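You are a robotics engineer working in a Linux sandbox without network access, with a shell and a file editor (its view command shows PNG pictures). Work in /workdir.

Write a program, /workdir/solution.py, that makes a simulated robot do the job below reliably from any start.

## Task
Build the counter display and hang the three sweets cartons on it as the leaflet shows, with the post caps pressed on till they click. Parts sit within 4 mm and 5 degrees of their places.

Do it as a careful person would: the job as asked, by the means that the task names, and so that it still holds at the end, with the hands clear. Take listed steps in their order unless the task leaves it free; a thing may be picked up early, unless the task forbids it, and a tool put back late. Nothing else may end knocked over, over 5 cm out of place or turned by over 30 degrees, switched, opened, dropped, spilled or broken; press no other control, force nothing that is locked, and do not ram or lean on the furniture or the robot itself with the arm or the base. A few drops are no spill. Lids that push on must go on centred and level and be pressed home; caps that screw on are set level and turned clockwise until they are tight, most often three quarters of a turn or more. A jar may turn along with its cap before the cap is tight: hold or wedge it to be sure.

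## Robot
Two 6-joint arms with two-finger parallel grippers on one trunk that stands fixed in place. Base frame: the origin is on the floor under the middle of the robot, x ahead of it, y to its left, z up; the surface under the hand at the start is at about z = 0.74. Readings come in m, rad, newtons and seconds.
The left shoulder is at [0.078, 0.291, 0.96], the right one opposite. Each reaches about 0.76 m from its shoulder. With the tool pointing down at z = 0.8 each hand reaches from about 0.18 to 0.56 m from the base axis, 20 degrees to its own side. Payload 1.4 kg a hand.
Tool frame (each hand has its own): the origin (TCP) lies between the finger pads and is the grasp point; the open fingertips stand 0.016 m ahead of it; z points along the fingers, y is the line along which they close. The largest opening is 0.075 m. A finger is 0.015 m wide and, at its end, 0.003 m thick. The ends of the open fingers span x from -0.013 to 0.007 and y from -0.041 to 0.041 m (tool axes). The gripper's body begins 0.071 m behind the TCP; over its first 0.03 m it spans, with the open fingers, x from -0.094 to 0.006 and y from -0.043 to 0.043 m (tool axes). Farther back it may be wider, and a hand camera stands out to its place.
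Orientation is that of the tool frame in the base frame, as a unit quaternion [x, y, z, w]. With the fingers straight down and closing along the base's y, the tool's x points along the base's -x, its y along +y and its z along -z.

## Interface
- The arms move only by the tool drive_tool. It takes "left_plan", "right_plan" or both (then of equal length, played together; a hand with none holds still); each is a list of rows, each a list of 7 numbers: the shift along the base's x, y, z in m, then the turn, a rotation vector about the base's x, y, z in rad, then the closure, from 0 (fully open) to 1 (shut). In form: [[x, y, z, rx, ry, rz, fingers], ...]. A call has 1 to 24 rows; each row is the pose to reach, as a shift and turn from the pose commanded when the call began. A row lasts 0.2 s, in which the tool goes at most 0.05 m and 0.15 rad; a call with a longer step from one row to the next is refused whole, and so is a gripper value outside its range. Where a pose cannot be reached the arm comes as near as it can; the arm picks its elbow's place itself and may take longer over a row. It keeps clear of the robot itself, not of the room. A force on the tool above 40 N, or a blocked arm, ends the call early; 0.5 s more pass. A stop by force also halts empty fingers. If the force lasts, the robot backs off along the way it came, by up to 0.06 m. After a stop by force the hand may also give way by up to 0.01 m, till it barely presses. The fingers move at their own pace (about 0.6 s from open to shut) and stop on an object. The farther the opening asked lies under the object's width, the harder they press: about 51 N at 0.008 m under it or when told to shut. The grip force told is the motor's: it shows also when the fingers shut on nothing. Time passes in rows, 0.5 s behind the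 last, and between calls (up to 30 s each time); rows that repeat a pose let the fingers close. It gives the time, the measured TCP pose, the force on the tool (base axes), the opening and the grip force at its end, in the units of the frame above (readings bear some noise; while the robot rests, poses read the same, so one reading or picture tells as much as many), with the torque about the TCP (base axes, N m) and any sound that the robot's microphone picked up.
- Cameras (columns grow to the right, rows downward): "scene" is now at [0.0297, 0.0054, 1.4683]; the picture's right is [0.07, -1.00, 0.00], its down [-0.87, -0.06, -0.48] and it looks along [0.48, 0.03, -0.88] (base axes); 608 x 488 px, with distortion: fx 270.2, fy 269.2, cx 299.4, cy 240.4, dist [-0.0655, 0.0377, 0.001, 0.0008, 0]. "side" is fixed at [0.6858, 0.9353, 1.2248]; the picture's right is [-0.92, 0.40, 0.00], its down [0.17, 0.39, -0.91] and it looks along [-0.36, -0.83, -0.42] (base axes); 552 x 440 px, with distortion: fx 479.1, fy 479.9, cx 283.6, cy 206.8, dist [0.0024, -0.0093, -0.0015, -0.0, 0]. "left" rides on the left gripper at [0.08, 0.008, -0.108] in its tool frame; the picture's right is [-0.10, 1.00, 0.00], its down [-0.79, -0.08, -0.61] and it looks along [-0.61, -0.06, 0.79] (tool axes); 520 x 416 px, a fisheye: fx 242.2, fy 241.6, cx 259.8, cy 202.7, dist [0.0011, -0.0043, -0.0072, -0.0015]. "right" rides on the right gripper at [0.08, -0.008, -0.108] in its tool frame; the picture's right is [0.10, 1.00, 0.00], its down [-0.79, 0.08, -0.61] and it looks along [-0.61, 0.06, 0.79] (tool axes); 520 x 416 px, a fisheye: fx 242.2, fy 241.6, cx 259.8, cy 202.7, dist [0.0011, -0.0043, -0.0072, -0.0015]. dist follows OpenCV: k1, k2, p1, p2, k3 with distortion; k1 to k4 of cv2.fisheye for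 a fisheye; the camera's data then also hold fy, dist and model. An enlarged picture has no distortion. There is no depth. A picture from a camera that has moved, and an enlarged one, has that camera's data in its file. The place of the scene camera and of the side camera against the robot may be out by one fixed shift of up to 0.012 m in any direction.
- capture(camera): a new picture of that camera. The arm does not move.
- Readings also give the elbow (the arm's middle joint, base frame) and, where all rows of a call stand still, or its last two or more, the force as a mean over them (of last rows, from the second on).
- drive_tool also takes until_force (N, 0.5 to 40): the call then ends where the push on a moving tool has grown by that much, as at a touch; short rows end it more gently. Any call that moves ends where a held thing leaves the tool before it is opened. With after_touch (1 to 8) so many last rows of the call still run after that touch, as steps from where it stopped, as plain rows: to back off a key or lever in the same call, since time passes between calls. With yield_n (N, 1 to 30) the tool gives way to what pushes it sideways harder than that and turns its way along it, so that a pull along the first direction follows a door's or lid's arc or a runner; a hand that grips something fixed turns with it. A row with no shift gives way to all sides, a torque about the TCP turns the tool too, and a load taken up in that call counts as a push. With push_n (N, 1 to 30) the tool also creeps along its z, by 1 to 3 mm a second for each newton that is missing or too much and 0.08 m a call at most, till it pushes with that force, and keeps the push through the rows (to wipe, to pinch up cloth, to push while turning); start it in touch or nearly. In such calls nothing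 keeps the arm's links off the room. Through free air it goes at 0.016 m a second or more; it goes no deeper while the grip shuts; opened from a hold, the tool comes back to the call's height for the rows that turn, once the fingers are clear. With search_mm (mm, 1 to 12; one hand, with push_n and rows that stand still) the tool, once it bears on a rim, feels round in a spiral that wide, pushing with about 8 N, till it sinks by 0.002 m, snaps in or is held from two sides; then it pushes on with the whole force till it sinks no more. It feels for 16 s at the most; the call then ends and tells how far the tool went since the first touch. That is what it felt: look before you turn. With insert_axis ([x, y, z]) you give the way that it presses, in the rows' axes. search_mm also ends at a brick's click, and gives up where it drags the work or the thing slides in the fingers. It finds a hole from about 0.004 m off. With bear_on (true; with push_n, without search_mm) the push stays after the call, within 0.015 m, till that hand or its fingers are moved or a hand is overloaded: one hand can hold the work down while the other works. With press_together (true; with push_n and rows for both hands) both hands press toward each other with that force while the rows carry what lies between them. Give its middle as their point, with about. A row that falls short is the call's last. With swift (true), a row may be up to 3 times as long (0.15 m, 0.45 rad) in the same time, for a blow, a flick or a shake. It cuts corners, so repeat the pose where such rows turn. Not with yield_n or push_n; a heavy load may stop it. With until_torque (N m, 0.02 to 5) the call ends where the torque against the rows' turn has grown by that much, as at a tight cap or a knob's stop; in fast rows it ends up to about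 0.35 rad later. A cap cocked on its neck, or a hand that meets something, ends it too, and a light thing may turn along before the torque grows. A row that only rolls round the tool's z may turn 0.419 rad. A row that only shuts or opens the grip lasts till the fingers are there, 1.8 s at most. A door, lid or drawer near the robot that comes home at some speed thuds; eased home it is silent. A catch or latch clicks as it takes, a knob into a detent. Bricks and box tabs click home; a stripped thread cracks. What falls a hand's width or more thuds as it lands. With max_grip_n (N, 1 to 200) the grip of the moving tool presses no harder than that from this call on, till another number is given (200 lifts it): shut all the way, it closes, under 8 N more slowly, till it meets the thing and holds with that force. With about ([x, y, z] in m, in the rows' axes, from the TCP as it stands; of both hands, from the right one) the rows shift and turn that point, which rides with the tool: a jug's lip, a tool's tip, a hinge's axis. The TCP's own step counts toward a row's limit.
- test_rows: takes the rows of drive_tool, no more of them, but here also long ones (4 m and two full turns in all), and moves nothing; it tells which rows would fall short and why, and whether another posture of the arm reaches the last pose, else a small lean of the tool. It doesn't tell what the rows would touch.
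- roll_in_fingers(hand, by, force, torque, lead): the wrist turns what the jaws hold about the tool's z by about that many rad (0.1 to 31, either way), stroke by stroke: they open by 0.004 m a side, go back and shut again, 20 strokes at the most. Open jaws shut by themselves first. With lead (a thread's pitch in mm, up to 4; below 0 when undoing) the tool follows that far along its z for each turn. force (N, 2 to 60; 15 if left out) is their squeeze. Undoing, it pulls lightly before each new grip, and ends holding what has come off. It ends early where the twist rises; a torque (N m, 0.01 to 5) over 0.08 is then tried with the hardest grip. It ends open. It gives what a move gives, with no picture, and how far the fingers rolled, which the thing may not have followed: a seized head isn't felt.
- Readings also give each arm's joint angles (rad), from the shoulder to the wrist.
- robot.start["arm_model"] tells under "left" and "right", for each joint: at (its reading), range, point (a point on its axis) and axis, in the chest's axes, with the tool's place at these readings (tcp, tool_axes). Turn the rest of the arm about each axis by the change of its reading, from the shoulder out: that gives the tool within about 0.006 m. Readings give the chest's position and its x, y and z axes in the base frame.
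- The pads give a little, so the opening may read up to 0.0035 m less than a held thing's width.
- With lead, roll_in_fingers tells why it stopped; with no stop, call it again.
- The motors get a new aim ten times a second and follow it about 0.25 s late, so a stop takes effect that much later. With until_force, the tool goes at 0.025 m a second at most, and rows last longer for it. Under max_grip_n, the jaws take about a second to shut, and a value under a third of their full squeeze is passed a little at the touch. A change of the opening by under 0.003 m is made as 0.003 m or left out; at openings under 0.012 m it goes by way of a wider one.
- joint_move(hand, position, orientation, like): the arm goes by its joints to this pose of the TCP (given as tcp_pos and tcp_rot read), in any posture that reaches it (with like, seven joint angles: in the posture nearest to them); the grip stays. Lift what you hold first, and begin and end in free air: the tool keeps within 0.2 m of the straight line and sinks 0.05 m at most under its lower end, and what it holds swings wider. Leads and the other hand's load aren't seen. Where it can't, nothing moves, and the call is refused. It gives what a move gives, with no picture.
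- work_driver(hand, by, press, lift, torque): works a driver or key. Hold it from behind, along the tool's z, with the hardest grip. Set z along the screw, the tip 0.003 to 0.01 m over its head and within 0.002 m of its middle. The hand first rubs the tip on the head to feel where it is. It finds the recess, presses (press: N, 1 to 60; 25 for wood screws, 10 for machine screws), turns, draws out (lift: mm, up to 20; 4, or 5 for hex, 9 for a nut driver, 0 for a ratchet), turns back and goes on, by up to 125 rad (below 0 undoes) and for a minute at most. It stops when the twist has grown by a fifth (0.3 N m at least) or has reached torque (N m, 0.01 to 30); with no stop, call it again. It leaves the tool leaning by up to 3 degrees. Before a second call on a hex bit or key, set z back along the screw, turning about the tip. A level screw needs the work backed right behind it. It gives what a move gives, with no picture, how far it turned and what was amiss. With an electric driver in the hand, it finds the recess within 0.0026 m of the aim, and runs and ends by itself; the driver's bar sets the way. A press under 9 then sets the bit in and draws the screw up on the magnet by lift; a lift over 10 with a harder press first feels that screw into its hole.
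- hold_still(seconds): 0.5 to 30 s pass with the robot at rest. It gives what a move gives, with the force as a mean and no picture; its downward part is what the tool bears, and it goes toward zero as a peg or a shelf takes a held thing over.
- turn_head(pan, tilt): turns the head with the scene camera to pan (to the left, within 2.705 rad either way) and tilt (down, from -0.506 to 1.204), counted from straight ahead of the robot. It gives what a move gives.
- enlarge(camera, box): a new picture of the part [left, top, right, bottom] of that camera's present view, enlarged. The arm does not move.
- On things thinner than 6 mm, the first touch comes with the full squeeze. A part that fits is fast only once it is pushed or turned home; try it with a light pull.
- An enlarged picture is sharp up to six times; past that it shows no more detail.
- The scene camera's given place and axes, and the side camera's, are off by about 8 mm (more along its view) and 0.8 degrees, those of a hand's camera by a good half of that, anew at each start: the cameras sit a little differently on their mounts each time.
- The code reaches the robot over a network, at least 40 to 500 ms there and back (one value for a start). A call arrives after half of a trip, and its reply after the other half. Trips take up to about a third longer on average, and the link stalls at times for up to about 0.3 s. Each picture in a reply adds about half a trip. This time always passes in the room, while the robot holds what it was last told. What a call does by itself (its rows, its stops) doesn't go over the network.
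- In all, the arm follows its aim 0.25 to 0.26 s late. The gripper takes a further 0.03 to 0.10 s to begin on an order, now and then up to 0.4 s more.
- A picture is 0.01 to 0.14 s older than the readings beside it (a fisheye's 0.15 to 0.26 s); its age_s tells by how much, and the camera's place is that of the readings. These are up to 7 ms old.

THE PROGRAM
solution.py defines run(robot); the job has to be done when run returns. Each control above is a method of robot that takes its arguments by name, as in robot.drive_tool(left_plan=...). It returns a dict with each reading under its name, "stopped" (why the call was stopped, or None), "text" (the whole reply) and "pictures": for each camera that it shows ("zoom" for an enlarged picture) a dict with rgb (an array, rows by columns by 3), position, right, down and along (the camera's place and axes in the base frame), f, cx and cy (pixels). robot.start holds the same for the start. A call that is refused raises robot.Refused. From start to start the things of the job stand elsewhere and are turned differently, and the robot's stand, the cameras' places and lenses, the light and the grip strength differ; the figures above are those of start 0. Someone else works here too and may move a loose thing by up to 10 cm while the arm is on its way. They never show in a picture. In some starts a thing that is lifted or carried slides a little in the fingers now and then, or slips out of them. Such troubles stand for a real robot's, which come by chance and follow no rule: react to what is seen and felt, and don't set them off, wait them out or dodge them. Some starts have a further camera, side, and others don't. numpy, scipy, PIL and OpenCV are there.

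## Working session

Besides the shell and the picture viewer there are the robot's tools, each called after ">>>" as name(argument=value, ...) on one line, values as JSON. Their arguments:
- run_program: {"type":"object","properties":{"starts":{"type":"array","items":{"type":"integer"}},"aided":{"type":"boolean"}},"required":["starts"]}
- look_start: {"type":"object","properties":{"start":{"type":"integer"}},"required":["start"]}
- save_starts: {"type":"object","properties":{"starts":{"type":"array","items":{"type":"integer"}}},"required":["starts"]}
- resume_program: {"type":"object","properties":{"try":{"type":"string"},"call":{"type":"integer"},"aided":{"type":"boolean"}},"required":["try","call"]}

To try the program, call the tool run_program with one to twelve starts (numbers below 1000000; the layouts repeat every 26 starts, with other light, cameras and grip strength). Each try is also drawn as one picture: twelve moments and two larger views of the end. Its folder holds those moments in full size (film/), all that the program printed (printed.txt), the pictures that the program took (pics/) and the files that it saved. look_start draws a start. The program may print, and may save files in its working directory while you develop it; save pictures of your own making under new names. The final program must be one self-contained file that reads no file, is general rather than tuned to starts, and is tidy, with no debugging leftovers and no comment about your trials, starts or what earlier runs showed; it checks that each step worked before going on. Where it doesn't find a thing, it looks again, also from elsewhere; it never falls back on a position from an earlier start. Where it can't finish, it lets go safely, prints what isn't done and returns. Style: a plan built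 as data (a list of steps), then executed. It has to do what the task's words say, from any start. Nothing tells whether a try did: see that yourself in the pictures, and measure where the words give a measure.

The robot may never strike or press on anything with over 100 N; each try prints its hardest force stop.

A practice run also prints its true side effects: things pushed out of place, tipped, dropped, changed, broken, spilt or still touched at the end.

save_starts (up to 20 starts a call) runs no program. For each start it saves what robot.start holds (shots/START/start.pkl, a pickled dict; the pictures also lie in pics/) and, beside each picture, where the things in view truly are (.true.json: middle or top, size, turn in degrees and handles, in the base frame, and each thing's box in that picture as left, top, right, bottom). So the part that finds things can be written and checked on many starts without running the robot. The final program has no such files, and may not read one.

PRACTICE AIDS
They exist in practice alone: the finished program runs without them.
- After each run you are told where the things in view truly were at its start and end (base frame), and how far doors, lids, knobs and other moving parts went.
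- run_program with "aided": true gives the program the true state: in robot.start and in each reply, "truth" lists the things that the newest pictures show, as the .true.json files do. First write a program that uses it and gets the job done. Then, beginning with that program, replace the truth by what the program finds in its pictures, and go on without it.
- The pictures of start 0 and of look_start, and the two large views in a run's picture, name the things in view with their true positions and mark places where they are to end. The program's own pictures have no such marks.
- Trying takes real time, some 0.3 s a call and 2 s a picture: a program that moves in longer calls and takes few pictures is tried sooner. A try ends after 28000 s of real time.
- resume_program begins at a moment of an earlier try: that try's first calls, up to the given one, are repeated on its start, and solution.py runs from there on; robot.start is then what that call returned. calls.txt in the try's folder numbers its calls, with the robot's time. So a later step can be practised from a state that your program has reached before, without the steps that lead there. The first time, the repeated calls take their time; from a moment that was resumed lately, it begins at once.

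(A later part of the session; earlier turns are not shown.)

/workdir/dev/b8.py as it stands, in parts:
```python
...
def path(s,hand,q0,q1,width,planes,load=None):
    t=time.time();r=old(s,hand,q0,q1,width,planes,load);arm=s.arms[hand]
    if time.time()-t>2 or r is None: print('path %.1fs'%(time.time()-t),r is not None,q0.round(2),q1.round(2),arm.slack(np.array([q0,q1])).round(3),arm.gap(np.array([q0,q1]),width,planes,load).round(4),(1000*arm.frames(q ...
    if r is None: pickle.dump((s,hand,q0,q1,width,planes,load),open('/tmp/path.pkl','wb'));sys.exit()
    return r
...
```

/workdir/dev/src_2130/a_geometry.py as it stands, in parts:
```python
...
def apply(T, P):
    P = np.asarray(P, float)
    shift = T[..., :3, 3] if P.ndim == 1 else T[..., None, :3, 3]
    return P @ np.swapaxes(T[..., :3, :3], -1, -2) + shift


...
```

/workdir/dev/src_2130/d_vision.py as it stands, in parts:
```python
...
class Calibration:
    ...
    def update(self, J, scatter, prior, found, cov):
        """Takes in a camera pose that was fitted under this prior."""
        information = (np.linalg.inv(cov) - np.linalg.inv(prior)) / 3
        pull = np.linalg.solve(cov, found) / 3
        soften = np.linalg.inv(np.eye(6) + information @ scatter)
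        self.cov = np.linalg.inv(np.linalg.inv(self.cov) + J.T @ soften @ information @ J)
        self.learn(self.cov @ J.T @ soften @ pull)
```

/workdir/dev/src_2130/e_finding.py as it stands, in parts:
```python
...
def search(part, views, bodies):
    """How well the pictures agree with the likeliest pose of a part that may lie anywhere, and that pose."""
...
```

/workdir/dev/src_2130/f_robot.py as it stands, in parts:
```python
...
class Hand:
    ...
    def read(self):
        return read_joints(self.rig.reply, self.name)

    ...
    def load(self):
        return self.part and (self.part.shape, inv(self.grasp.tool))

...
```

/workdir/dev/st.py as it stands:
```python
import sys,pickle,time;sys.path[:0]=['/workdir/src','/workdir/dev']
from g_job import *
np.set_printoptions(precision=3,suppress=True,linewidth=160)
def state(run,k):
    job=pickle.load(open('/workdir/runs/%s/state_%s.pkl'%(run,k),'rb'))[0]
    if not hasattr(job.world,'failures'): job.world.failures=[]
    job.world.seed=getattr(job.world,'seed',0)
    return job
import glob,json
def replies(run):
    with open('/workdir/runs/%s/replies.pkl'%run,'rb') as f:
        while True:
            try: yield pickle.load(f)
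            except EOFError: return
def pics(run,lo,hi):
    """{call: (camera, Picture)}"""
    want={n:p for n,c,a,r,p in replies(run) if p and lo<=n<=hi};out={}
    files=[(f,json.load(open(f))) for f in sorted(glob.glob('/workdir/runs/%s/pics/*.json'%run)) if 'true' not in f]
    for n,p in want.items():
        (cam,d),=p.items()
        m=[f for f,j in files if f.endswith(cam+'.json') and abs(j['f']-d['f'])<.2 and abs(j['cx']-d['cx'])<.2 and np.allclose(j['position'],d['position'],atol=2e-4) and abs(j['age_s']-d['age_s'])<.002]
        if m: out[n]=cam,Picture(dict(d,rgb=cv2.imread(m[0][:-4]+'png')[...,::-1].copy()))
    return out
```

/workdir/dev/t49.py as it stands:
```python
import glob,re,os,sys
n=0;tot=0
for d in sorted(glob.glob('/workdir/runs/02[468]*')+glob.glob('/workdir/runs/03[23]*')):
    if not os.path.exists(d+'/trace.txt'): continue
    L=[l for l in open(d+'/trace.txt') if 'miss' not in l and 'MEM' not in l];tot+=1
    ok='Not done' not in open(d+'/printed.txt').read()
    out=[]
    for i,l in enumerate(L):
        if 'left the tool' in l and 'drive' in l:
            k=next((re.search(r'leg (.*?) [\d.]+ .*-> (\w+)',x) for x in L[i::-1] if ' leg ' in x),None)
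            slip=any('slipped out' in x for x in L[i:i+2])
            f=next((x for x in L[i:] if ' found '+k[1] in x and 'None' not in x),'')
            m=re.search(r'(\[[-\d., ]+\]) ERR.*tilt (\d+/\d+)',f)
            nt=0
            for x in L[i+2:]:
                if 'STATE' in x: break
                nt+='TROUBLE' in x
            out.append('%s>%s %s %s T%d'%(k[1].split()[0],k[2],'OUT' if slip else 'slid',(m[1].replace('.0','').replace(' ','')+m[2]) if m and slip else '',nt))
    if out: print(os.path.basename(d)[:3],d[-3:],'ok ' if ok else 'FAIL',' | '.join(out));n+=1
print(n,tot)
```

```bash
cd /workdir/dev; cat > t52.py <<'EOF'
from st import *
import re,pickle
for run in ['024_start224','025_start260','025_start269','034_start339']:
    R=[];f=open('/workdir/runs/%s/replies.pkl'%run,'rb')
    while True:
        try: R.append(pickle.load(f))
        except EOFError: break
    tr=open('/workdir/runs/%s/trace.txt'%run).read().split('\n')
    i=[k for k,l in enumerate(tr) if 'post slipped' in l][0]
    n=int(re.match(r'\[(\d+)',tr[i]).group(1))
    print(run,[l[:150] for l in tr[:i] if 'leg post' in l or 'DROP' in l][-2:])
    c=[t['centre'] for r in R if r[3].get('truth') for t in r[3]['truth'] if t['name']=='plain pegboard'][0];K=np.array([c[0]+.03,c[1]-.315,.749])
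    for r in R:
        if n-4<=r[0]<=n and 'right_tcp_pos' in r[3]: print('  ',r[0],r[1],((np.array(r[3]['right_tcp_pos'])-K)*1e3).round(),Rotation.from_quat(r[3]['right_tcp_rot']).as_matrix()[:,[0,2]].T.round(2).tolist(),str(r[3]['stopped'])[:30])
    for r in R:
        if n+3<r[0] and r[3].get('truth'):
            ts=[t for t in r[3]['truth'] if t['name']=='grooved post' and t['tilt']>20]
            if ts: print('  ->',((np.array(ts[0]['centre'])-K)*1e3).round(),ts[0]);break
    for k in range(1,200):
        p='/workdir/runs/%s/looks/%03d.pkl'%(run,k)
        if os.path.exists(p):
            d=pickle.load(open(p,'rb'));P=[T for kind,T,s,c in d['world'] if kind=='post' and s=='table']
            if P: print('  mine',(apply(P[0],np.array([[0,0,0],[0,0,.25]]))*1e3).round().tolist());break
EOF
sed -i '1a import os' t52.py; python3 t52.py 2>&1 | cut -c1-260
```

```text
024_start224 ['[178 256/496] leg post 4.3 right at [-6.0, 7.0, 139.0] z [0.99, 0.0, 0.14] w24 -> socket 0 [25.0, 120.0, 10.0]', '[184 261/506] leg post 5.3 right at [-6.0, 7.0, 139.0] z [0.99, 0.0, 0.14] w24 -> air [-125.0, -244.0, 199.0]']
   185 drive_tool [113.  65. 180.] [[-0.06, -0.63, -0.78], [0.98, 0.12, -0.17]] stopped in row 7 (right hand):
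  -> [120. 106.  14.] {'name': 'grooved post', 'centre': [0.535, 0.136, 0.763], 'size': [0.024, 0.02, 0.25], 'yaw': -126.0, 'tilt': 95, 'foot_top_z': [0.74, 0.785]}
025_start260 ['[48 102/133] leg post 1.0 right at [-5.0, 0.0, 127.0] z [0.97, 0.0, -0.26] w24 -> socket 0 [25.0, 120.0, 10.0]', '[59 128/149] DROP post [  91. -231.  183.]']
   58 drive_tool [  91. -231.  126.] [[-0.26, -0.02, -0.97], [0.97, 0.0, -0.26]] None
   59 drive_tool [  88. -231.  185.] [[-0.29, -0.03, -0.96], [0.96, 0.0, -0.29]] None
   60 drive_tool [  91. -230.  192.] [[-0.27, -0.02, -0.96], [0.96, 0.0, -0.27]] None
   61 drive_tool [  91. -230.  193.] [[-0.26, -0.02, -0.97], [0.97, 0.01, -0.26]] None
   62 drive_tool [  92. -230.  216.] [[-0.26, -0.02, -0.97], [0.97, 0.0, -0.26]] None
  -> [ 221. -232.   22.] {'name': 'grooved post', 'centre': [0.636, -0.152, 0.771], 'size': [0.024, 0.02, 0.25], 'yaw': -91.0, 'tilt': 100, 'foot_top_z': [0.74, 0.802]}
  mine [[334.0, -233.0, 10.0], [89.0, -227.0, 58.0]]
025_start269 ['[50 102/144] leg post 1.1 right at [-4.0, 0.0, 148.0] z [0.87, 0.0, -0.5] w24 -> socket 0 [25.0, 120.0, 10.0]', '[57 118/157] DROP post [  88. -231.  185.]']
   56 drive_tool [  90. -229.  157.] [[-0.46, -0.05, -0.89], [0.89, 0.02, -0.46]] None
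   57 drive_tool [  84. -231.  217.] [[-0.48, -0.06, -0.87], [0.87, 0.02, -0.49]] None
   58 drive_tool [  87. -230.  222.] [[-0.47, -0.06, -0.88], [0.88, 0.02, -0.47]] None
   59 drive_tool [  88. -229.  224.] [[-0.46, -0.06, -0.89], [0.89, 0.02, -0.46]] None
   60 drive_tool [  89. -230.  246.] [[-0.45, -0.06, -0.89], [0.89, 0.02, -0.45]] None
  -> [ 225. -230.   22.] {'name': 'grooved post', 'centre': [0.74, -0.25, 0.771], 'size': [0.024, 0.02, 0.25], 'yaw': -90.0, 'tilt': 100, 'foot_top_z': [0.74, 0.802]}
  mine [[316.0, -233.0, -1.0], [78.0, -218.0, 76.0]]
034_start339 ['[30 62/177] leg post 1.6 right at [-5.0, 0.0, 167.0] z [0.97, 0.0, -0.26] w24 -> socket 0 [25.0, 120.0, 10.0]', '[39 94/211] leg post 0.6 right at [-6.0, 1.0, 169.0] z [0.96, 0.02, -0.27] w24 -> socket 0 [25.0, 120.0, 10.0]']
   40 drive_tool [ 94.  32. 262.] [[-0.31, -0.03, -0.95], [0.95, 0.04, -0.32]] stopped in row 8 (right hand):
   41 hold_still [ 94.  32. 262.] [[-0.31, -0.03, -0.95], [0.95, 0.04, -0.31]] None
  -> [-27. -48.  20.] {'name': 'grooved post', 'centre': [0.438, 0.032, 0.769], 'size': [0.024, 0.02, 0.25], 'yaw': -91.0, 'tilt': 90, 'foot_top_z': [0.759, 0.779]}
  mine [[-152.0, -45.0, 20.0], [97.0, -51.0, 20.0]]
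```

```bash
cd /workdir; grep -n "SAME\|TURNED_OVER\|LOOKS_ALIKE\|\.last\b\|belief" src/*.py | cut -c1-190; sed -n 396,494p src/e_finding.py
```

```text
src/c_planning.py:208:    belief: float = 0.0     # how strongly the pictures have shown that it is the way round that its pose says
src/c_planning.py:225:        self.last = self.pose @ pose(self.shape.centre) if self.last is None else self.last
src/c_planning.py:226:        self.pose, self.seat, self.belief = None, None, 0.0
src/c_planning.py:272:SAME = {kind: [np.eye(4), half_turn(Z)] for kind in SHAPES}
src/c_planning.py:273:SAME["hook"] = [np.eye(4)]
src/c_planning.py:274:SAME["post"] += [half_turn(X, 125), half_turn(Y, 125)]
src/c_planning.py:275:TURNED_OVER = {"cap": half_turn(X, 7.6), "sign": half_turn(X, 25)}
src/c_planning.py:287:    steps = np.array([step_between(A @ same @ centre, B @ centre) for same in SAME[part.kind]])
src/c_planning.py:295:            for d in drops for same in SAME[kind]]
src/c_planning.py:570:        return self.free_spots(part, np.array([first] + [face @ same for face in others for same in SAME[part.kind]]), rng)
src/e_finding.py:399:LOOKS_ALIKE = {"post": turn(Z, 90), "notched": half_turn(Y, 42.5)}
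src/e_finding.py:427:        same_face = part.pose is not None and max((T @ same)[2, :3] @ part.pose[2, :3] for same in SAME[part.kind]) > 0.8
src/e_finding.py:445:    if part.kind in LOOKS_ALIKE and best[1]:
src/e_finding.py:446:        best = max(best, best_from([best[2] @ LOOKS_ALIKE[part.kind]]), key=lambda f: f[0])
src/e_finding.py:456:    if part.kind not in RACKS or part.last is None:
src/e_finding.py:458:    R = rot(Z, np.arctan2(-part.last[0, 1], part.last[1, 1]))
src/e_finding.py:459:    spots = part.last[:3, 3] + np.mgrid[-60:61:12, -35:36:35, :1].reshape(3, -1).T * MM @ R.T
src/e_finding.py:481:        if part.last is not None:
src/e_finding.py:482:            yield np.append(part.last[:2, 3], 0.01)
src/e_finding.py:490:        score *= 1 if part.last is None else 0.6 + 0.4 * ramp(norm(middle[:2] - part.last[:2, 3]), 0.4, 0.25)
src/f_robot.py:193:        part.seat, part.last, part.clicked, part.cramped, self.shown, self.baffled = None, None, False, 0, False, 0
src/g_job.py:17:    return max((T @ same for same in SAME[part.kind]), key=lambda S: np.trace(S[:3, :3].T @ like[:3, :3]))
src/g_job.py:81:        hung = part.kind == "carton" and part.last is not None and norm(part.last[:3, 3] - apply(T, part.shape.centre)) < 0.03
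src/g_job.py:122:            T = T @ TURNED_OVER[part.kind] if part.belief * kept < -0.3 else T
src/g_job.py:124:            part.belief *= kept**2
src/g_job.py:134:        if part.kind not in TURNED_OVER or part.seat and part.seat.mates:
src/g_job.py:136:        bodies, over = self.world.standing([part]), part.pose @ TURNED_OVER[part.kind]
src/g_job.py:139:        belief = part.belief + pro - contra
src/g_job.py:140:        part.belief = min(abs(belief), 1.3)
src/g_job.py:141:        TRACE.say("way round", "%.2f %.2f %.2f" % (pro, contra, belief), "FLIP" * int(belief < 0))  # DEV
src/g_job.py:142:        if belief < 0:
src/g_job.py:144:        return belief < 0
src/g_job.py:186:        odds = 0.03 + (0 * points[:, 0] if part.last is None else np.exp(-(norm(points[:, :2] - part.last[:2, 3], axis=1) / 0.14) ** 2))
src/g_job.py:273:            hand.grasp = replace(hand.grasp, tool=TURNED_OVER[part.kind] @ hand.grasp.tool)
    return at(z=SLOT_PITCH * shifts[(sliding_window_view(seen, SLOTS).sum(1) - 0.2 * np.abs(shifts)).argmax()])


LOOKS_ALIKE = {"post": turn(Z, 90), "notched": half_turn(Y, 42.5)}


def distinct(part, poses):
    """The best few of the voted poses that differ from one another."""
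    found = []
    for vote, T in poses:
        if vote > max(0.2, poses[0][0] - 0.3) and len(found) < 10 and not any(same_pose(part, T, other, 0.006, 0.4) for other in found):
            found.append(T)
    return found


def identify(part, middle, views, bodies):
    """How well the pictures agree with the part lying at a spot, and its pose there."""
    shape, by_colour = part.shape, colour_tells(part, middle)
    patch = functools.cache(lambda view: view.patch(part, middle, bodies))
    cloud = middle + np.mgrid[-2:3, -2:3, 0:2].reshape(3, -1).T * shape.radius / 3
    views = best_views(views, middle, lambda view: patch(view)[1].clip(0).sum() if by_colour else view.clear(cloud, bodies).sum() ** 2)
    if not views:
        return 0, None
    clues = ColourMap(shape, middle, [patch(view) for view in views]) if by_colour else EdgeMap(shape, middle, views[0], bodies)

    def judge(T, loose):
        T, match = fit_part(part, T, views, bodies, sigmas(2, 6) if loose else sigmas((3, 3, 0.5), (0.7, 0.7, 6)))
        vote = clues.vote(T)
        xy, level = apply(T, shape.centre)[None, :2], levelled(shape, T[:3, :3])
        wobble, sunk = unrest(shape, xy, T[:3, :3], level)[0], (dropped(shape, xy, T[:3, :3])[0] - T)[2, 3]
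        tilted = norm(level[2] - T[2, :3]) * shape.radius > 2.5 * MM
        same_face = part.pose is not None and max((T @ same)[2, :3] @ part.pose[2, :3] for same in SAME[part.kind]) > 0.8
        odds = ((0.9 if tilted else 0.75) if loose else 1) * (1.25 if same_face else 1) * max(1 - 2 * wobble, 0.5)
        odds *= 1 - 0.4 * ramp(sunk, 2 * MM, 5 * MM) * tilted * (shape.radius > 0.1)
        DEBUG.append((odds * match * np.sqrt(max(vote, 0)), match, vote, (wobble, 0.9 if loose else 1), T, views))  # DEV
        return odds * match**2 * np.sqrt(max(vote, 0)), match * vote, T

    def flat(T):
        return judge(dropped(shape, apply(T, shape.centre)[None, :2], levelled(shape, T[:3, :3]))[0], False)

    def best_from(starts):
        tilted = sorted((judge(T, True) for T in starts), key=lambda f: -f[0])
        again = [found for *_, T in tilted[:2] for found in (judge(T, True), flat(T))]
        return max([(0, 0, None), *map(flat, starts), *tilted, *again], key=lambda f: f[0])

    best = best_from(distinct(part, clues.poses()) + ([] if part.pose is None else [part.pose]))
    if by_colour and part.colour == "black" and 0.1 < best[1] < 0.35:       # shadows may have misled
        edges = EdgeMap(shape, apply(best[2], shape.centre), views[0], bodies, wary=False)
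        best = max(best, best_from(distinct(part, edges.poses())), key=lambda f: f[0])
    if part.kind in LOOKS_ALIKE and best[1]:
        best = max(best, best_from([best[2] @ LOOKS_ALIKE[part.kind]]), key=lambda f: f[0])
    _, score, T = best
    return score, T @ slot_shift(T, views, bodies) if score and part.kind == "post" else T


DEBUG = []  # DEV


def on_edge(part, views, bodies):
    """Scores and poses for a panel that has fallen straight down and stayed upright. In the shade, only its edges tell."""
    if part.kind not in RACKS or part.last is None:
        return
    R = rot(Z, np.arctan2(-part.last[0, 1], part.last[1, 1]))
    spots = part.last[:3, 3] + np.mgrid[-60:61:12, -35:36:35, :1].reshape(3, -1).T * MM @ R.T
    starts = dropped(part.shape, spots[:, :2], np.tile(R, (len(spots), 1, 1)))
    planes = planes_of(bodies)
    bodies = [(shape if shape is FOOT else shape.grown(2.5 * MM), T) for shape, T in bodies]       # so that their edges don't count
    for T in starts[gap(part.shape, starts, planes) > -2.5 * MM]:
        shown = {view: view.clear(apply(T, part.shape.points), bodies).mean() for view in views}
        if good := best_views([view for view in views if shown[view] > 0.15], apply(T, part.shape.centre), shown.get):
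            T = fit_part(part, T, good, bodies, sigmas((6, 12, 0.5), (0.3, 4, 3)) if abs(R[0, 0]) > 0.7 else sigmas((12, 6, 0.5), (4, 0.3, 3)))[0]
            T, match = fit_part(part, T, good, bodies, sigmas(2, 2))
            DEBUG.append((match, match, 1, 0, T, good))  # DEV
            yield (match - 0.25) * ramp(max(shown.values()), 0.1, 0.3) * (gap(part.shape, T[None], planes)[0] > -2 * MM), T


def search(part, views, bodies):
    """How well the pictures agree with the likeliest pose of a part that may lie anywhere, and that pose."""
    def likeliest(spots, count):
        spots.sort(key=lambda s: -s[0])
        return [p for k, (_, p) in enumerate(spots) if all(norm(p - q) > 0.6 * part.shape.radius for _, q in spots[:k])][:count]

    def middles():
        if part.colour in COLOURS:
            yield from likeliest([s for v in views for s in v.colour_spots(part, bodies)], 8)
        if part.last is not None:
            yield np.append(part.last[:2, 3], 0.01)
        if part.colour in ("metal", "black"):
            yield from likeliest([s for v in views for s in v.edge_spots(part, bodies)], 8 if part.colour == "metal" else 4)

    best = (0, None)
    for middle in middles():
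        score, T = identify(part, middle, views, bodies)
        score *= 0.7 ** sum(norm(middle - spot) < part.shape.radius for spot in part.missed)
        score *= 1 if part.last is None else 0.6 + 0.4 * ramp(norm(middle[:2] - part.last[:2, 3]), 0.4, 0.25)
        best = max(best, (score, T), key=lambda f: f[0])
        if best[0] > 0.3:
            return best
    return max([best, *on_edge(part, views, bodies)], key=lambda f: f[0])
```

```bash
cd /workdir; grep -v "miss\|MEM" runs/034_start345/trace.txt | grep -n "sign\|TROUBLE\|DROP\|STATE" | sed -n 1,90p | cut -c1-175 | awk 'NR>8' | head -64
```

```text
163:[301 594/1278] STATE 7 call 301
164:[302 594/1281] leg sign 3.7 left at [0.0, -5.0, 42.0] z [0.0, 0.71, -0.71] w6 -> grooves sign [25.0, 0.0, 200.0]
165:[305 602/1293] look064 l m0.61/242 cam[0.2 -0.6 -1.2 0.1 -0.0 0.1] | sign q0.64 d[0.0 0.1 0.0 -0.1 -0.4 0.0] ERR[0.0, 0.1, 0.0] yaw0 tilt 0/0
168:[312 612/1314] look065 l m0.67/471 cam[-0.1 -0.2 0.4 0.0 0.2 0.2] | sign q0.65 d[0.4 -1.4 -0.5 -0.4 -0.4 -0.1] ERR[0.7, 0.5, -0.1] yaw0 tilt 1/1
169:[312 612/1314] leg sign 3.7 left at [0.0, -5.0, 42.0] z [0.0, 0.71, -0.71] w6 -> grooves sign [25.0, 0.0, 200.0]
170:[314 623/1333] DROP sign [ 25.   7. 298.]
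171:[317 627/1338] TROUBLE the sign slipped out of the left hand 
175:[329 635/1373] found sign [214.0, -41.0, 4.0] ERR[190.8, -47.9, -250.9] yaw-12 tilt 120/16 v1.00 m0.34(t3) v1.00 m0.19(t0) v0.80 m0.52(t60)
196:[356 761/1618] look for sign right 0.38 [206. -36.  16.] [142. -63. 131.]
198:[360 772/1636] found sign None  v1.00 m0.21(t120) v0.22 m0.25(t90) v0.22 m0.25(t90)
199:[360 772/1636] TROUBLE there is no way to get at the sign 
202:[370 782/1666] found sign [214.0, -41.0, 4.0] ERR[190.9, -48.0, -250.7] yaw-12 tilt 125/16 v1.00 m0.34(t3) v1.00 m0.19(t0) v0.81 m0.63(t55)
203:[371 782/1682] look for sign right 0.39 [206. -36.  16.] [ 113. -154.  108.]
205:[375 803/1704] found sign None  v1.00 m0.23(t125) v-0.53 m0.27(t127) v-0.51 m0.24(t126)
206:[375 803/1704] TROUBLE there is no way to get at the sign 
209:[385 812/1744] found sign None  v1.00 m0.33(t2) v1.00 m0.16(t1) v1.00 m0.34(t1)
210:[385 812/1744] look for sign right 0.63 [ 62. -60.  16.] [ 130. -108.  135.]
213:[389 829/1770] found sign None  v1.00 m0.45(t2) v1.00 m0.49(t18) v1.00 m0.16(t1)
214:[389 829/1771] look for sign right 0.34 [  62. -132.   16.] [ 104. -176.  108.]
217:[393 841/1797] found sign None  v1.00 m0.45(t2) v1.00 m0.16(t1) v1.00 m0.34(t1)
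218:[393 841/1798] look for sign left 0.35 [-130.   60.   16.] [-163.   88.  115.]
221:[398 860/1840] found sign None  v1.00 m0.45(t2) v1.00 m0.13(t1) v1.00 m0.27(t3)
222:[398 860/1842] look for sign right 0.33 [ 62. 108.  16.] [  15. -441.  130.]
224:[402 880/1869] found sign [29.0, 0.0, 226.0] ERR[6.3, -6.7, -28.6] yaw-2 tilt 1/16 v1.00 m0.72(t1) v1.00 m0.13(t1)
225:[403 886/1875] sits sign [ 3.7  0.   1.6  0.  -0.9 -0.1]
226:[404 886/1880] leg sign 1.9 right at [0.0, -36.0, 41.0] z [0.0, 0.87, -0.5] w6 -> grooves sign [25.0, 0.0, 200.0]
227:[409 896/1897] look092 r m0.58/417 cam[0.0 0.1 0.5 0.1 -0.2 0.1] | sign q0.45 d[1.1 -0.4 -1.2 1.1 1.0 1.1] ERR[7.4, -7.1, -29.8] yaw-1 tilt 1/16
230:[417 908/1930] look093 r m0.53/553 cam[-0.5 0.1 0.6 0.0 0.1 0.1] | sign q0.28 d[-2.3 3.3 3.6 2.9 1.4 1.9] ERR[0.6, -10.4, -29.3] yaw0 tilt 1/16
231:[420 908/1942] look094 r m0.53/567 cam[-0.4 0.3 0.0 0.0 0.0 0.1] | sign q0.37 d[-4.0 11.7 2.8 0.9 -1.5 2.3] ERR[-3.3, 1.4, -26.1] yaw2 tilt 2/16
232:[420 908/1942] leg sign 1.0 right at [2.0, -48.0, 39.0] z [0.02, 0.86, -0.51] w6 -> grooves sign [25.0, 0.0, 200.0]
233:[426 915/1961] look095 r m0.56/911 cam[0.3 0.5 0.4 0.1 0.1 0.0] | sign q0.49 d[0.8 3.3 5.8 1.9 -0.1 -0.6] ERR[-4.1, 4.3, -20.3] yaw2 tilt 2/14 | post q0.65 d[0.1 -0.2 0.4 
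234:[434 924/1987] look096 r m0.55/778 cam[-0.2 0.1 0.2 0.1 -0.1 0.1] | sign q0.49 d[-0.2 -1.2 -0.7 -0.6 -0.1 0.1] ERR[-3.7, 4.0, -21.3] yaw2 tilt 1/12 | post q0.60 d[0.1 0.1 
238:[446 942/2045] look097 r m0.54/780 cam[-0.2 0.5 0.3 0.1 -0.1 0.0] | sign q0.46 d[-0.5 0.6 -2.1 -0.8 -0.4 0.1] ERR[-4.7, 4.8, -23.6] yaw3 tilt 1/14 | post q0.62 d[-0.1 -0.0
242:[457 962/2092] look098 r m0.47/426 cam[0.1 0.1 2.0 0.1 0.2 -0.1] | sign q0.28 d[3.1 -0.0 2.4 0.1 0.2 -0.0] ERR[-2.5, 3.2, -28.8] yaw2 tilt 0/16
243:[460 962/2101] look099 r m0.47/429 cam[0.1 0.1 2.0 0.1 0.2 -0.1] | sign q0.32 d[4.4 0.1 1.0 -0.3 0.5 -0.3] ERR[1.9, 3.3, -27.8] yaw2 tilt 1/16
244:[460 962/2101] sits sign [ 4.4  0.1  1.  -0.3  0.5 -0.3]
245:[461 962/2104] leg sign 1.9 right at [0.0, -36.0, 41.0] z [0.0, 0.87, -0.5] w6 -> grooves sign [25.0, 0.0, 200.0]
246:[465 970/2115] look100 r m0.49/553 cam[-1.0 -0.1 2.8 0.1 -0.2 0.0] | sign q0.41 d[1.4 -0.1 -1.3 1.2 1.0 0.9] ERR[3.3, 3.2, -29.2] yaw3 tilt 2/16
249:[473 982/2143] look101 r m0.44/553 cam[-0.8 -0.1 -0.5 -0.0 0.1 0.1] | sign q0.47 d[-3.2 4.0 11.9 5.1 -1.3 1.3] ERR[-3.0, 3.2, -18.0] yaw3 tilt 6/16
250:[473 982/2143] leg sign 1.0 right at [2.0, -40.0, 32.0] z [0.01, 0.82, -0.58] w6 -> grooves sign [25.0, 0.0, 200.0]
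251:[479 987/2159] look102 r m0.51/900 cam[0.8 1.0 -1.8 0.1 -0.2 -0.1] | sign q0.48 d[-0.7 2.5 -2.7 -2.2 -0.5 0.3] ERR[-5.3, 3.9, -20.1] yaw2 tilt 2/10 | post q0.65 d[-1.2 0.2
252:[487 996/2179] look103 r m0.51/773 cam[0.4 -0.7 0.6 0.0 0.1 0.0] | sign q0.49 d[0.6 1.6 2.2 1.5 0.2 -0.3] ERR[-4.6, 6.3, -18.5] yaw2 tilt 2/12 | post q0.67 d[0.4 -0.1 -0.3
256:[500 1015/2235] look104 r m0.55/820 cam[-0.7 0.1 -0.7 -0.0 -0.1 -0.0] | sign q0.52 d[-0.3 -2.7 -2.6 -0.3 -0.5 0.2] ERR[-3.9, 3.5, -22.6] yaw3 tilt 1/13 | post q0.66 d[0.4 
260:[513 1034/2289] look105 r m0.53/840 cam[-0.1 0.1 0.6 0.0 0.1 0.1] | sign q0.48 d[0.4 0.4 1.1 0.7 0.3 -0.1] ERR[-3.6, 4.8, -21.2] yaw2 tilt 1/14 | post q0.61 d[0.2 -0.1 0.1
264:[526 1054/2340] look106 r m0.52/844 cam[0.0 -0.1 0.9 0.0 0.1 0.0] | sign q0.51 d[0.0 -0.4 0.3 0.5 -0.2 -0.1] ERR[-3.1, 3.9, -21.5] yaw2 tilt 0/13 | post q0.62 d[-0.2 0.1 -
268:[537 1070/2387] look107 r m0.53/860 cam[-0.5 0.3 -0.4 0.0 -0.2 0.0] | sign q0.51 d[-0.4 0.4 -2.0 -0.8 -0.3 0.2] ERR[-4.2, 4.7, -23.5] yaw2 tilt 1/14 | post q0.62 d[0.0 -0.
272:[550 1089/2438] look108 r m0.54/864 cam[0.3 0.5 0.9 0.1 0.1 0.0] | sign q0.50 d[-0.3 3.0 -1.9 -0.3 0.1 -0.0] ERR[-4.7, 7.9, -25.0] yaw2 tilt 0/15 | post q0.63 d[-0.1 -0.0 
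276:[562 1107/2484] look109 r m0.54/859 cam[-0.2 0.0 0.2 0.0 -0.0 0.0] | sign q0.50 d[1.0 -2.7 4.0 3.1 0.5 -0.3] ERR[-3.6, 5.6, -20.9] yaw2 tilt 4/15 | post q0.62 d[0.3 0.1 -0
277:[569 1114/2503] look110 r m0.54/899 cam[0.0 -0.2 0.4 0.1 -0.1 0.1] | sign q0.51 d[-0.2 0.9 0.3 -1.2 -0.2 0.0] ERR[-3.2, 5.7, -21.5] yaw2 tilt 1/12 | post q0.64 d[-0.1 0.1 
281:[582 1134/2555] look111 r m0.54/881 cam[0.2 0.1 0.8 0.1 0.1 0.1] | sign q0.51 d[-0.0 -1.5 -0.0 -0.3 -0.2 0.1] ERR[-4.2, 4.3, -21.3] yaw2 tilt 0/14 | post q0.65 d[-0.1 -0.1
286:[591 1158/2612] TROUBLE the sign does not go into place 
288:[595 1158/2623] look112 r m0.52/653 cam[0.4 0.6 -0.2 0.1 -0.0 0.0] | sign q0.47 d[-0.1 -0.2 -0.7 -0.6 0.0 0.1] ERR[-3.4, 2.6, -22.2] yaw2 tilt 1/13
289:[596 1158/2627] leg sign 2.0 right at [2.0, -41.0, 34.0] z [0.0, 0.82, -0.58] w6 -> grooves sign [25.0, 0.0, 200.0]
290:[602 1164/2643] look113 r m0.52/882 cam[0.4 0.5 -1.5 -0.0 -0.1 -0.0] | sign q0.48 d[-0.1 2.1 -1.4 1.3 0.3 -0.1] ERR[-4.0, 5.2, -23.7] yaw3 tilt 1/14 | post q0.65 d[-0.3 -0
291:[610 1174/2666] look114 r m0.53/860 cam[-0.4 -0.3 -0.9 0.1 -0.1 0.1] | sign q0.46 d[0.5 -2.3 1.9 1.1 0.2 -0.1] ERR[-3.8, 2.5, -22.2] yaw2 tilt 1/13 | post q0.64 d[0.2 -0.1
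295:[623 1193/2719] look115 r m0.53/876 cam[0.1 0.1 0.1 0.0 -0.0 0.0] | sign q0.47 d[-0.0 0.3 -0.2 0.2 -0.5 -0.0] ERR[-3.4, 3.3, -23.4] yaw2 tilt 0/14 | post q0.63 d[0.2 0.1 -
299:[634 1209/2768] look116 r m0.53/867 cam[0.0 -0.1 0.0 0.0 -0.0 0.1] | sign q0.48 d[0.2 -1.2 2.0 -0.6 -0.1 0.0] ERR[-3.3, 1.5, -21.4] yaw2 tilt 1/14 | post q0.63 d[-0.2 0.0 
303:[645 1226/2812] look117 r m0.53/880 cam[-0.4 -0.3 -0.4 0.0 0.0 0.0] | sign q0.50 d[-0.5 1.4 -2.2 -0.9 -0.3 0.1] ERR[-4.0, 3.4, -23.4] yaw2 tilt 1/14 | post q0.64 d[-0.2 -0
307:[658 1246/2861] look118 r m0.52/874 cam[-0.1 0.1 -0.6 0.0 -0.1 0.0] | sign q0.50 d[0.1 -0.8 0.1 -0.5 0.3 0.0] ERR[-3.3, 2.5, -23.0] yaw2 tilt 1/14 | post q0.64 d[0.3 0.1 0
311:[670 1264/2909] look119 r m0.53/875 cam[0.0 -0.5 -0.7 -0.0 -0.1 0.0] | sign q0.51 d[-0.3 1.3 -0.9 -0.5 -0.1 0.0] ERR[-4.7, 3.5, -23.7] yaw2 tilt 1/14 | post q0.63 d[-0.0 -
315:[683 1283/2959] look120 r m0.53/856 cam[-0.3 -0.1 -1.2 0.0 -0.1 -0.0] | sign q0.49 d[0.0 -1.9 0.0 -0.6 -0.0 0.2] ERR[-3.9, 2.0, -23.7] yaw2 tilt 0/15 | post q0.63 d[0.2 0.
319:[696 1303/3008] look121 r m0.52/867 cam[-0.1 -0.1 -0.9 -0.0 -0.1 0.0] | sign q0.51 d[-0.1 3.3 -0.8 0.3 0.1 -0.2] ERR[-4.5, 5.5, -24.8] yaw3 tilt 0/15 | post q0.61 d[0.0 -0
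320:[704 1311/3028] look122 r m0.53/860 cam[0.1 -0.2 -0.4 0.0 -0.0 0.1] | sign q0.47 d[0.5 -3.4 2.5 0.5 0.1 -0.0] ERR[-4.0, 1.9, -21.3] yaw2 tilt 1/15 | post q0.63 d[0.0 0.1 -
324:[712 1331/3066] TROUBLE the sign does not go into place 
```

```bash
cd /workdir; grep -v "miss\|MEM" runs/034_start341/trace.txt | grep -A200 "STATE 3" | grep -v "drive left . {'" | head -34 | cut -c1-190; python3 dev/t49.py 2>&1 | tail -42 | cut -c1-170
```

```text
[144 209/500] STATE 3 call 144
[145 209/503] leg notched pegboard 1.3 left at [-5.0, 35.0, 90.0] z [0.87, 0.0, -0.5] w49 -> grooves notched [25.0, 0.0, 115.0]
[151 221/522] look037 l m0.57/334 cam[-0.4 -0.1 -0.6 -0.1 -0.0 0.3] | notched q0.55 d[0.6 0.3 -0.9 -0.3 -0.0 -0.1] ERR[0.6, 0.3, -0.4] yaw-0 tilt 0/0
[155 228/533]    drive left 6 {} F [0.0, 0.7, -1.5] w 0.0 41.0 stopped in row 5 (left hand): the held thing left the tool; the commanded pose is now the measured one
[156 230/535] TROUBLE the notched pegboard slipped out of the left hand 
[160 237/545] kit 0.47 0.47 [ 1.3 -0.3  0.   0.   0.  -0. ]
[168 237/558] found notched pegboard [60.0, 316.0, 43.0] ERR[0.6, -0.1, 0.7] yaw-0 tilt 0/0 v1.00 m0.66(t0) v1.00 m0.15(t0)
[169 237/562] leg notched pegboard 1.3 left at [-5.0, -35.0, 90.0] z [0.87, 0.0, -0.5] w49 -> grooves notched [25.0, 0.0, 115.0]
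[173 244/570] look039 l m0.62/392 cam[-0.3 0.1 0.1 -0.2 0.1 0.0] | notched q0.56 d[0.6 0.0 -1.3 -0.2 0.4 -0.2] ERR[1.2, -0.0, -0.6] yaw-0 tilt 0/0
[179 250/584] look040 l m0.63/423 cam[-0.5 0.2 -0.7 0.1 0.2 0.1] | notched q0.67 d[0.9 0.6 -0.4 0.2 0.2 0.5] ERR[0.0, -0.0, -0.5] yaw0 tilt 1/1
[179 250/584] leg notched pegboard 1.3 left at [-5.0, -35.0, 90.0] z [0.87, 0.0, -0.5] w49 -> grooves notched [25.0, 0.0, 115.0]
[180 255/591]    drive left 16 {} F [0.2, -0.5, 0.1] w 0.0 0.2 stopped in row 16 (left hand): the held thing left the tool; the commanded pose is now the measured one heard: thud
[181 256/593] TROUBLE the notched pegboard slipped out of the left hand 
[185 265/603] kit 0.49 0.49 [ 1.4 -0.1  0.   0.   0.  -0. ]
[193 265/621] found notched pegboard None  v1.00 m0.17(t2) v1.00 m0.33(t7) v1.00 m0.10(t2)
[193 265/622] look for notched pegboard left 0.43 [ 62. -12.  16.] [ 38.  49. 226.]
[198 282/643] look042 l m0.58/387 cam[-1.8 -2.5 -1.6 -0.0 0.5 -0.1]
[198 282/648] found notched pegboard [92.0, 1.0, 10.0] ERR[0.7, -0.3, 0.8] yaw0 tilt 98/98 v0.77 m0.65(t98) v0.76 m0.63(t99) v1.00 m0.25(t1)
[201 294/666] look for notched pegboard left 0.41 [86. 12. 16.] [-58.  56. 166.]
[206 306/683] look044 l m0.65/436 cam[-0.1 0.3 -0.2 0.2 0.1 -0.1]
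[206 306/691] found notched pegboard [92.0, 1.0, 9.0] ERR[0.8, -0.3, 0.1] yaw0 tilt 99/98 v0.88 m0.79(t98) v0.88 m0.79(t98) v0.81 m0.65(t99)
[206 306/691] TROUBLE there is no way to get at the notched pegboard 
[209 321/707] kit 0.49 0.49 [ 1.5 -0.1  0.   0.   0.  -0. ]
[210 321/714] look for notched pegboard right 0.4 [86. 12. 16.] [-24. -48. 190.]
[214 334/730] look046 r m0.57/361 cam[-0.4 0.7 -0.9 -0.0 -0.3 -0.2]
[214 334/737] found notched pegboard [91.0, 1.0, 10.0] ERR[0.5, -0.3, 0.6] yaw0 tilt 99/98 v0.93 m0.81(t98) v0.93 m0.81(t98) v0.93 m0.81(t98)
[214 334/737] TROUBLE there is no way to get at the notched pegboard 
[217 347/752] kit 0.49 0.48 [ 1.4 -0.1  0.   0.   0.  -0. ]
[218 347/762] look for notched pegboard left 0.41 [86. 12. 16.] [  6.  37. 147.]
[223 359/778] look048 l m0.65/474 cam[-0.4 0.8 0.9 0.0 0.1 0.3]
[223 359/794] found notched pegboard [92.0, 1.0, 9.0] ERR[1.0, -0.3, 0.1] yaw0 tilt 99/98 v0.82 m0.76(t99) v0.82 m0.76(t98) v0.82 m0.76(t98)
[223 359/794] TROUBLE there is no way to get at the notched pegboard 
[226 373/811] kit 0.48 0.48 [ 1.4 -0.1  0.   0.   0.  -0. ]
[227 373/818] look for notched pegboard right 0.4 [86. 12. 16.] [ 15. -24. 229.]
024 224 FAIL post>socket slid  T5 | post>air OUT  T0
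026 287 ok  plain>grooves OUT [-34,68,13]90/90 T1 | yellow>peg OUT [-107,-20,48]0/0 T0
026 292 FAIL sign>grooves OUT [20,189,3]90/90 T7
026 295 ok  cap>table OUT [-73,71,16]3/155 T0
028 299 ok  plain>grooves OUT [80,-155,23]84/84 T2 | hook>notch OUT [-218,-105,7]92/90 T0 | cap>top OUT [-95,-33,8]9/180 T2 | red>peg OUT [-102,68,48]0/0 T0
028 302 FAIL notched>grooves OUT [-93,-373,51]81/0 T5
028 303 ok  red>peg OUT [-156,32,15]90/90 T1 | red>peg OUT [-30,227,23]91/90 T0
028 309 FAIL hook>air OUT [-270,-16,21]66/1 T7
032 315 ok  sign>air OUT [-103,-50,3]90/90 T0
032 319 ok  cap>top OUT [-16,34,17]180/180 T0 | cap>table OUT [37,-384,8]0/0 T1 | cap>top OUT [-13,-179,8]180/180 T0
032 322 ok  hook>notch OUT [-78,-231,33]90/90 T0 | sign>grooves OUT [-107,273,42]169/63 T0
033 328 FAIL plain>air OUT [-28,307,32]1/0 T0 | notched>grooves OUT [109,121,43]0/0 T7 | notched>grooves OUT [117,51,42]0/0 T6
033 329 FAIL hook>notch OUT [-33,-205,33]90/90 T0 | hook>notch OUT [26,-41,42]89/89 T0
033 332 FAIL red>table slid  T7
033 333 ok  cap>top OUT [-2,143,17]0/0 T0 | red>peg OUT [-115,94,48]0/0 T0
033 335 ok  hook>notch OUT [-92,-91,9]93/90 T0 | cap>top OUT [-19,191,8]0/0 T0 | yellow>peg OUT [-147,-124,17]90/90 T0
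16 60
```

```bash
cd /workdir; grep -c "heard: snap" runs/034_start342/trace.txt; cat dev/t41.py | cut -c1-220; cd dev; python3 - <<'EOF'
import pickle,glob,re,numpy as np
# final yaw of cartons in all complete runs
for f in sorted(glob.glob('/workdir/runs/0[23]*/replies.pkl')):
    run=f.split('/')[-2]
    if int(run[:3])<26: continue
    tr=open(f.replace('replies.pkl','trace.txt')).read()
    L=[l for l in tr.split('\n')[-12:] if 'found' in l and 'carton' in l and 'ERR' in l]
    bad=[(l.split('found ')[1][:6],re.search(r'yaw(-?\d+)',l).group(1),re.search(r'tilt (\S+)',l).group(1)) for l in L if abs(int(re.search(r'yaw(-?\d+)',l).group(1)))>2]
    if bad: print(run,bad)
EOF
grep -v "MEM" ../runs/034_start346/trace.txt | grep -A60 "sits red carton" | grep -v "found\|look" | cut -c1-170 | head -26
```

```text
2
from st import *
import os
for d in sorted(glob.glob('/workdir/runs/0[23]*')):
    if not os.path.exists(d+'/replies.pkl') or not os.path.exists(d+'/state_13.pkl'): continue
    run=os.path.basename(d);prev=None;out=[]
    for n,c,a,r,p in replies(run):
        T={t['name']:t for t in r.get('truth') or [] if 'carton' in t['name'] and 'tilt' in t and t['centre'][2]>.86}
        if c=='drive_tool' and prev is not None:
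            h='left' if 'left_plan' in a else 'right';tcp=np.array(r[h+'_tcp_pos'])
            for k,t in T.items():
                if k in prev and .86<prev[k]['centre'][2]<.88 and abs(prev[k]['centre'][1]-tcp[1])>.04 and abs(prev[k]['yaw']%180-90)<5:
                    dy=norm(np.subtract(t['centre'],prev[k]['centre']))*1e3;da=abs((t['yaw']-prev[k]['yaw']+90)%180-90)
                    if (dy>2.5 or da>3.5) and norm(tcp-t['centre'])<.2: out.append('%d %s n%d w%.0f %s d%.0f a%.0f'%(n,h[0],len(a[h+'_plan']),r[h+'_width']*1e3,k[:3],dy,da))
        if T: prev=T
    print(run[:3],run[9:],out[:5]) if out else None
026_start296 [('yellow', '-3', '1/1')]
028_start301 [('red ca', '-3', '0/1')]
028_start304 [('red ca', '3', '1/1')]
028_start307 [('yellow', '6', '1/1')]
028_start310 [('red ca', '-3', '1/1')]
034_start342 [('yellow', '-3', '1/1')]
034_start346 [('red ca', '13', '1/1')]
[579 1110/2480] sits red carton [ 1.2 -0.2 -0.  -0.1 -1.4 -0.8]
[579 1110/2480] STATE 13 call 579
[580 1110/2482] leg yellow carton 3.5 left at [-4.0, 0.0, 43.0] z [0.77, 0.0, -0.64] w52 -> peg 1 [-12.0, 0.0, 76.0]
[581 1116/2487]       miss l 15 [-1.3, 0.3, -0.0] [0.0, 0.3, 0.3] dq [0.11, -0.23, 0.16, 0.18, 0.23, 0.4]
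[585 1124/2507]    drive left 7 {'until_force': 12} F [-0.6, 0.7, 1.0] w 0.0654 0.1 
[585 1124/2507]       miss l 7 [-1.2, 1.4, -0.3] [-0.1, -0.3, -0.5] dq [-0.2, -0.12, 0.54, -0.49, -0.42, -0.56]
[586 1125/2509]       miss l 2 [2.3, -1.1, 1.0] [-0.3, -0.3, 0.1] dq [-0.03, 0.17, -0.26, -0.38, 0.04, 0.12]
[587 1126/2510]       miss l 2 [0.6, -0.7, -0.8] [0.1, 0.1, 0.1] dq [0.09, 0.29, -0.26, 0.02, 0.15, 0.12]
[588 1128/2513]    drive left 1 {'max_grip_n': 12.0} F [0.2, -0.5, -0.2] w 0.0523 7.7 
[589 1130/2517]       miss l 4 [-2.5, 2.2, -3.6] [0.3, 0.6, 0.3] dq [-0.08, 0.2, 0.44, -0.03, 0.08, 0.17]
[591 1130/2521] leg yellow carton 2.0 left at [-2.0, 0.0, 41.0] z [0.77, -0.04, -0.64] w52 -> peg 1 [-12.0, 0.0, 76.0]
[592 1134/2529]       miss l 12 [-0.4, -2.5, 1.7] [0.7, -0.1, -0.4] dq [0.57, -0.0, -0.48, 0.59, 0.57, -0.34]
[595 1136/2536]       miss l 2 [-0.2, 1.0, -0.2] [-0.2, 0.2, 0.3] dq [-0.15, -0.06, -0.03, 0.29, -0.03, 0.33]
[596 1139/2542]    drive left 8 {'until_force': 6} F [-1.1, 0.5, 0.3] w 0.0521 7.8 
[596 1139/2542]       miss l 8 [2.1, 1.1, 2.1] [-0.4, 0.1, 0.4] dq [-0.35, -0.01, -0.58, 0.58, -0.23, 0.31]
[597 1140/2546]       miss l 2 [0.0, -0.0, -1.1] [-0.0, -0.1, -0.2] dq [-0.06, 0.1, 0.22, -0.45, -0.23, -0.2]
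[598 1141/2549]    drive left 2 {'until_force': 10} F [0.3, -1.0, 0.4] w 0.0521 7.2 
[598 1141/2549]       miss l 2 [1.5, -0.3, 0.7] [-0.2, -0.6, -0.2] dq [-0.07, 0.02, 0.24, -0.91, -0.12, -0.21]
[598 1141/2549] entered 1.0 short 0
[600 1144/2557]       miss l 7 [0.7, -0.4, -1.5] [0.2, -0.1, -0.1] dq [0.1, 0.36, 0.02, -0.44, 0.18, -0.21]
[602 1144/2561] sits yellow carton [-0.2  0.1 -0.3 -0.   0.5 -2. ]
[602 1144/2561] STATE 14 call 602
[603 1144/2563] leg pink carton 1.7 right at [-13.0, 0.0, 42.0] z [0.87, 0.0, -0.5] w52 -> peg 2 [-12.0, -70.0, 76.0]
[604 1151/2569]       miss l 21 [-0.3, -0.4, -2.7] [0.2, 0.0, 0.3] dq [0.05, -0.41, 1.04, -0.75, 0.22, 0.32]
[605 1156/2575]       miss r 19 [-1.4, 1.5, 0.8] [-0.3, 0.1, -0.2] dq [0.23, -0.61, 0.81, -0.58, 0.43, 0.5]
[609 1163/2590]    drive right 6 {'until_force': 12} F [0.5, -0.9, 0.3] w 0.0651 0.1 
```

```bash
cd /workdir/dev; python3 - <<'EOF'
from st import *
for run,lo in (('034_start346',570),('028_start307',0)):
    prev={}
    for n,c,a,r,p in replies(run):
        T={t['name'][:3]:(t['centre'],t['yaw'],t.get('tilt')) for t in r.get('truth') or [] if 'carton' in t['name'] and t['centre'][2]>.86 and t['centre'][2]<.875}
        ch={k:v for k,v in T.items() if k in prev and (abs(v[1]-prev[k][1])>1.5 or norm(np.subtract(v[0],prev[k][0]))>.0015)}
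        if ch and n>lo:
            h='left' if 'left_plan' in a else 'right'
            print(run[4:],n,c,h if c=='drive_tool' else '',len(a.get(h+'_plan',[])),r.get(h+'_tcp_pos'),r.get(h+'_width'),ch)
        prev.update(T)
EOF
grep -n "def confirm" -A16 ../src/e_finding.py; grep -v "MEM\|miss" ../runs/028_start307/trace.txt | grep -A30 "sits red" | grep "sits\|leg\|entered" | cut -c1-150
```

```text
start346 575 drive_tool left 1 [0.4922, 0.1966, 0.8707] 0.0575 {'red': ([0.503, 0.2, 0.872], 89.0, 0)}
start346 597 drive_tool left 2 [0.5028, 0.1293, 0.8753] 0.0521 {'red': ([0.503, 0.204, 0.872], 89.0, 5)}
start346 599 drive_tool left 1 [0.504, 0.1288, 0.869] 0.0571 {'red': ([0.503, 0.206, 0.873], 91.0, 5), 'yel': ([0.504, 0.131, 0.872], -90.0, 2)}
start346 600 drive_tool left 7 [0.4693, 0.1302, 0.8957] 0.0571 {'red': ([0.501, 0.201, 0.872], 76.0, 1), 'yel': ([0.504, 0.132, 0.872], -92.0, 1)}
start307 494 drive_tool left 1 [0.4472, -0.0068, 0.8738] 0.0655 {'red': ([0.452, 0.0, 0.872], 90.0, 1)}
start307 519 drive_tool right 1 [0.4513, -0.066, 0.8706] 0.0651 {'red': ([0.452, 0.012, 0.873], 94.0, 15), 'yel': ([0.453, -0.07, 0.872], 91.0, 2)}
start307 520 drive_tool right 7 [0.4173, -0.068, 0.8982] 0.0651 {'red': ([0.452, 0.001, 0.872], 91.0, 2)}
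start307 545 drive_tool left 1 [0.4408, -0.1466, 0.8754] 0.0651 {'yel': ([0.453, -0.065, 0.872], 93.0, 6)}
start307 546 drive_tool left 7 [0.4103, -0.1478, 0.9062] 0.0651 {'yel': ([0.451, -0.068, 0.872], 85.0, 1)}
338:def confirm(part, T, views, bodies):
339-    """How well the pictures agree with the part being at about pose T (nan if they don't show it), and its pose there."""
340-    P = apply(T, part.shape.points)
341-    shown = {v: v.clear(P, bodies) for v in views}
342-    views = best_views([v for v in views if shown[v].mean() > 0.25], P.mean(0), lambda v: shown[v].sum())
343-    if not views:
344-        return np.nan, T
345-    T, match = fit_part(part, T, views, bodies, sigmas(2.5, 2))
346-    DEBUG.append((1, match, 1, 0, T, views))  # DEV
347-    return (match - 0.15) * ramp(tint(part, T, views, bodies), 0, 0.4), T
348-
349-
350-def hollowness(T, views, bodies):
351-    """How strongly the views show a cap's mouth where pose T has it: inside, it is dark, and much darker than its rim."""
352-    x, y = np.mgrid[-11.7:12:0.78, -13.7:14:0.783].reshape(2, -1)
353-    outer, inner = np.maximum(np.abs(x), np.abs(y) - 2), np.minimum(np.abs(x), np.abs(y) - 2)
354-    P, found = apply(T, np.c_[x, y, 0 * x] * MM), []
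[497 742/1320] sits red carton [-2.1  0.1 -1.4  0.1  0.1  0.1]
[498 742/1321] leg yellow carton 2.6 right at [-4.0, 0.0, 43.0] z [0.77, 0.0, -0.64] w52 -> peg 1 [-12.0, 0.0, 76.0]
[511 765/1354] leg yellow carton 2.6 right at [-4.0, 0.0, 43.0] z [0.77, 0.0, -0.64] w52 -> peg 1 [-12.0, 0.0, 76.0]
[518 779/1377] entered 1.1 short 0
[522 782/1386] sits yellow carton [-0.4 -0.6 -0.4 -0.5 -0.3  0.6]
[523 782/1388] leg pink carton 2.4 left at [-11.0, 0.0, 43.0] z [0.64, 0.0, -0.77] w52 -> peg 2 [-12.0, -70.0, 76.0]
[535 806/1420] leg pink carton 2.4 left at [-11.0, 0.0, 43.0] z [0.64, 0.0, -0.77] w52 -> peg 2 [-12.0, -70.0, 76.0]
[544 821/1445] entered 0.4 short 0
[548 825/1456] sits pink carton [-2.1  0.3 -0.7 -0.2 -0.  -0.5]
```

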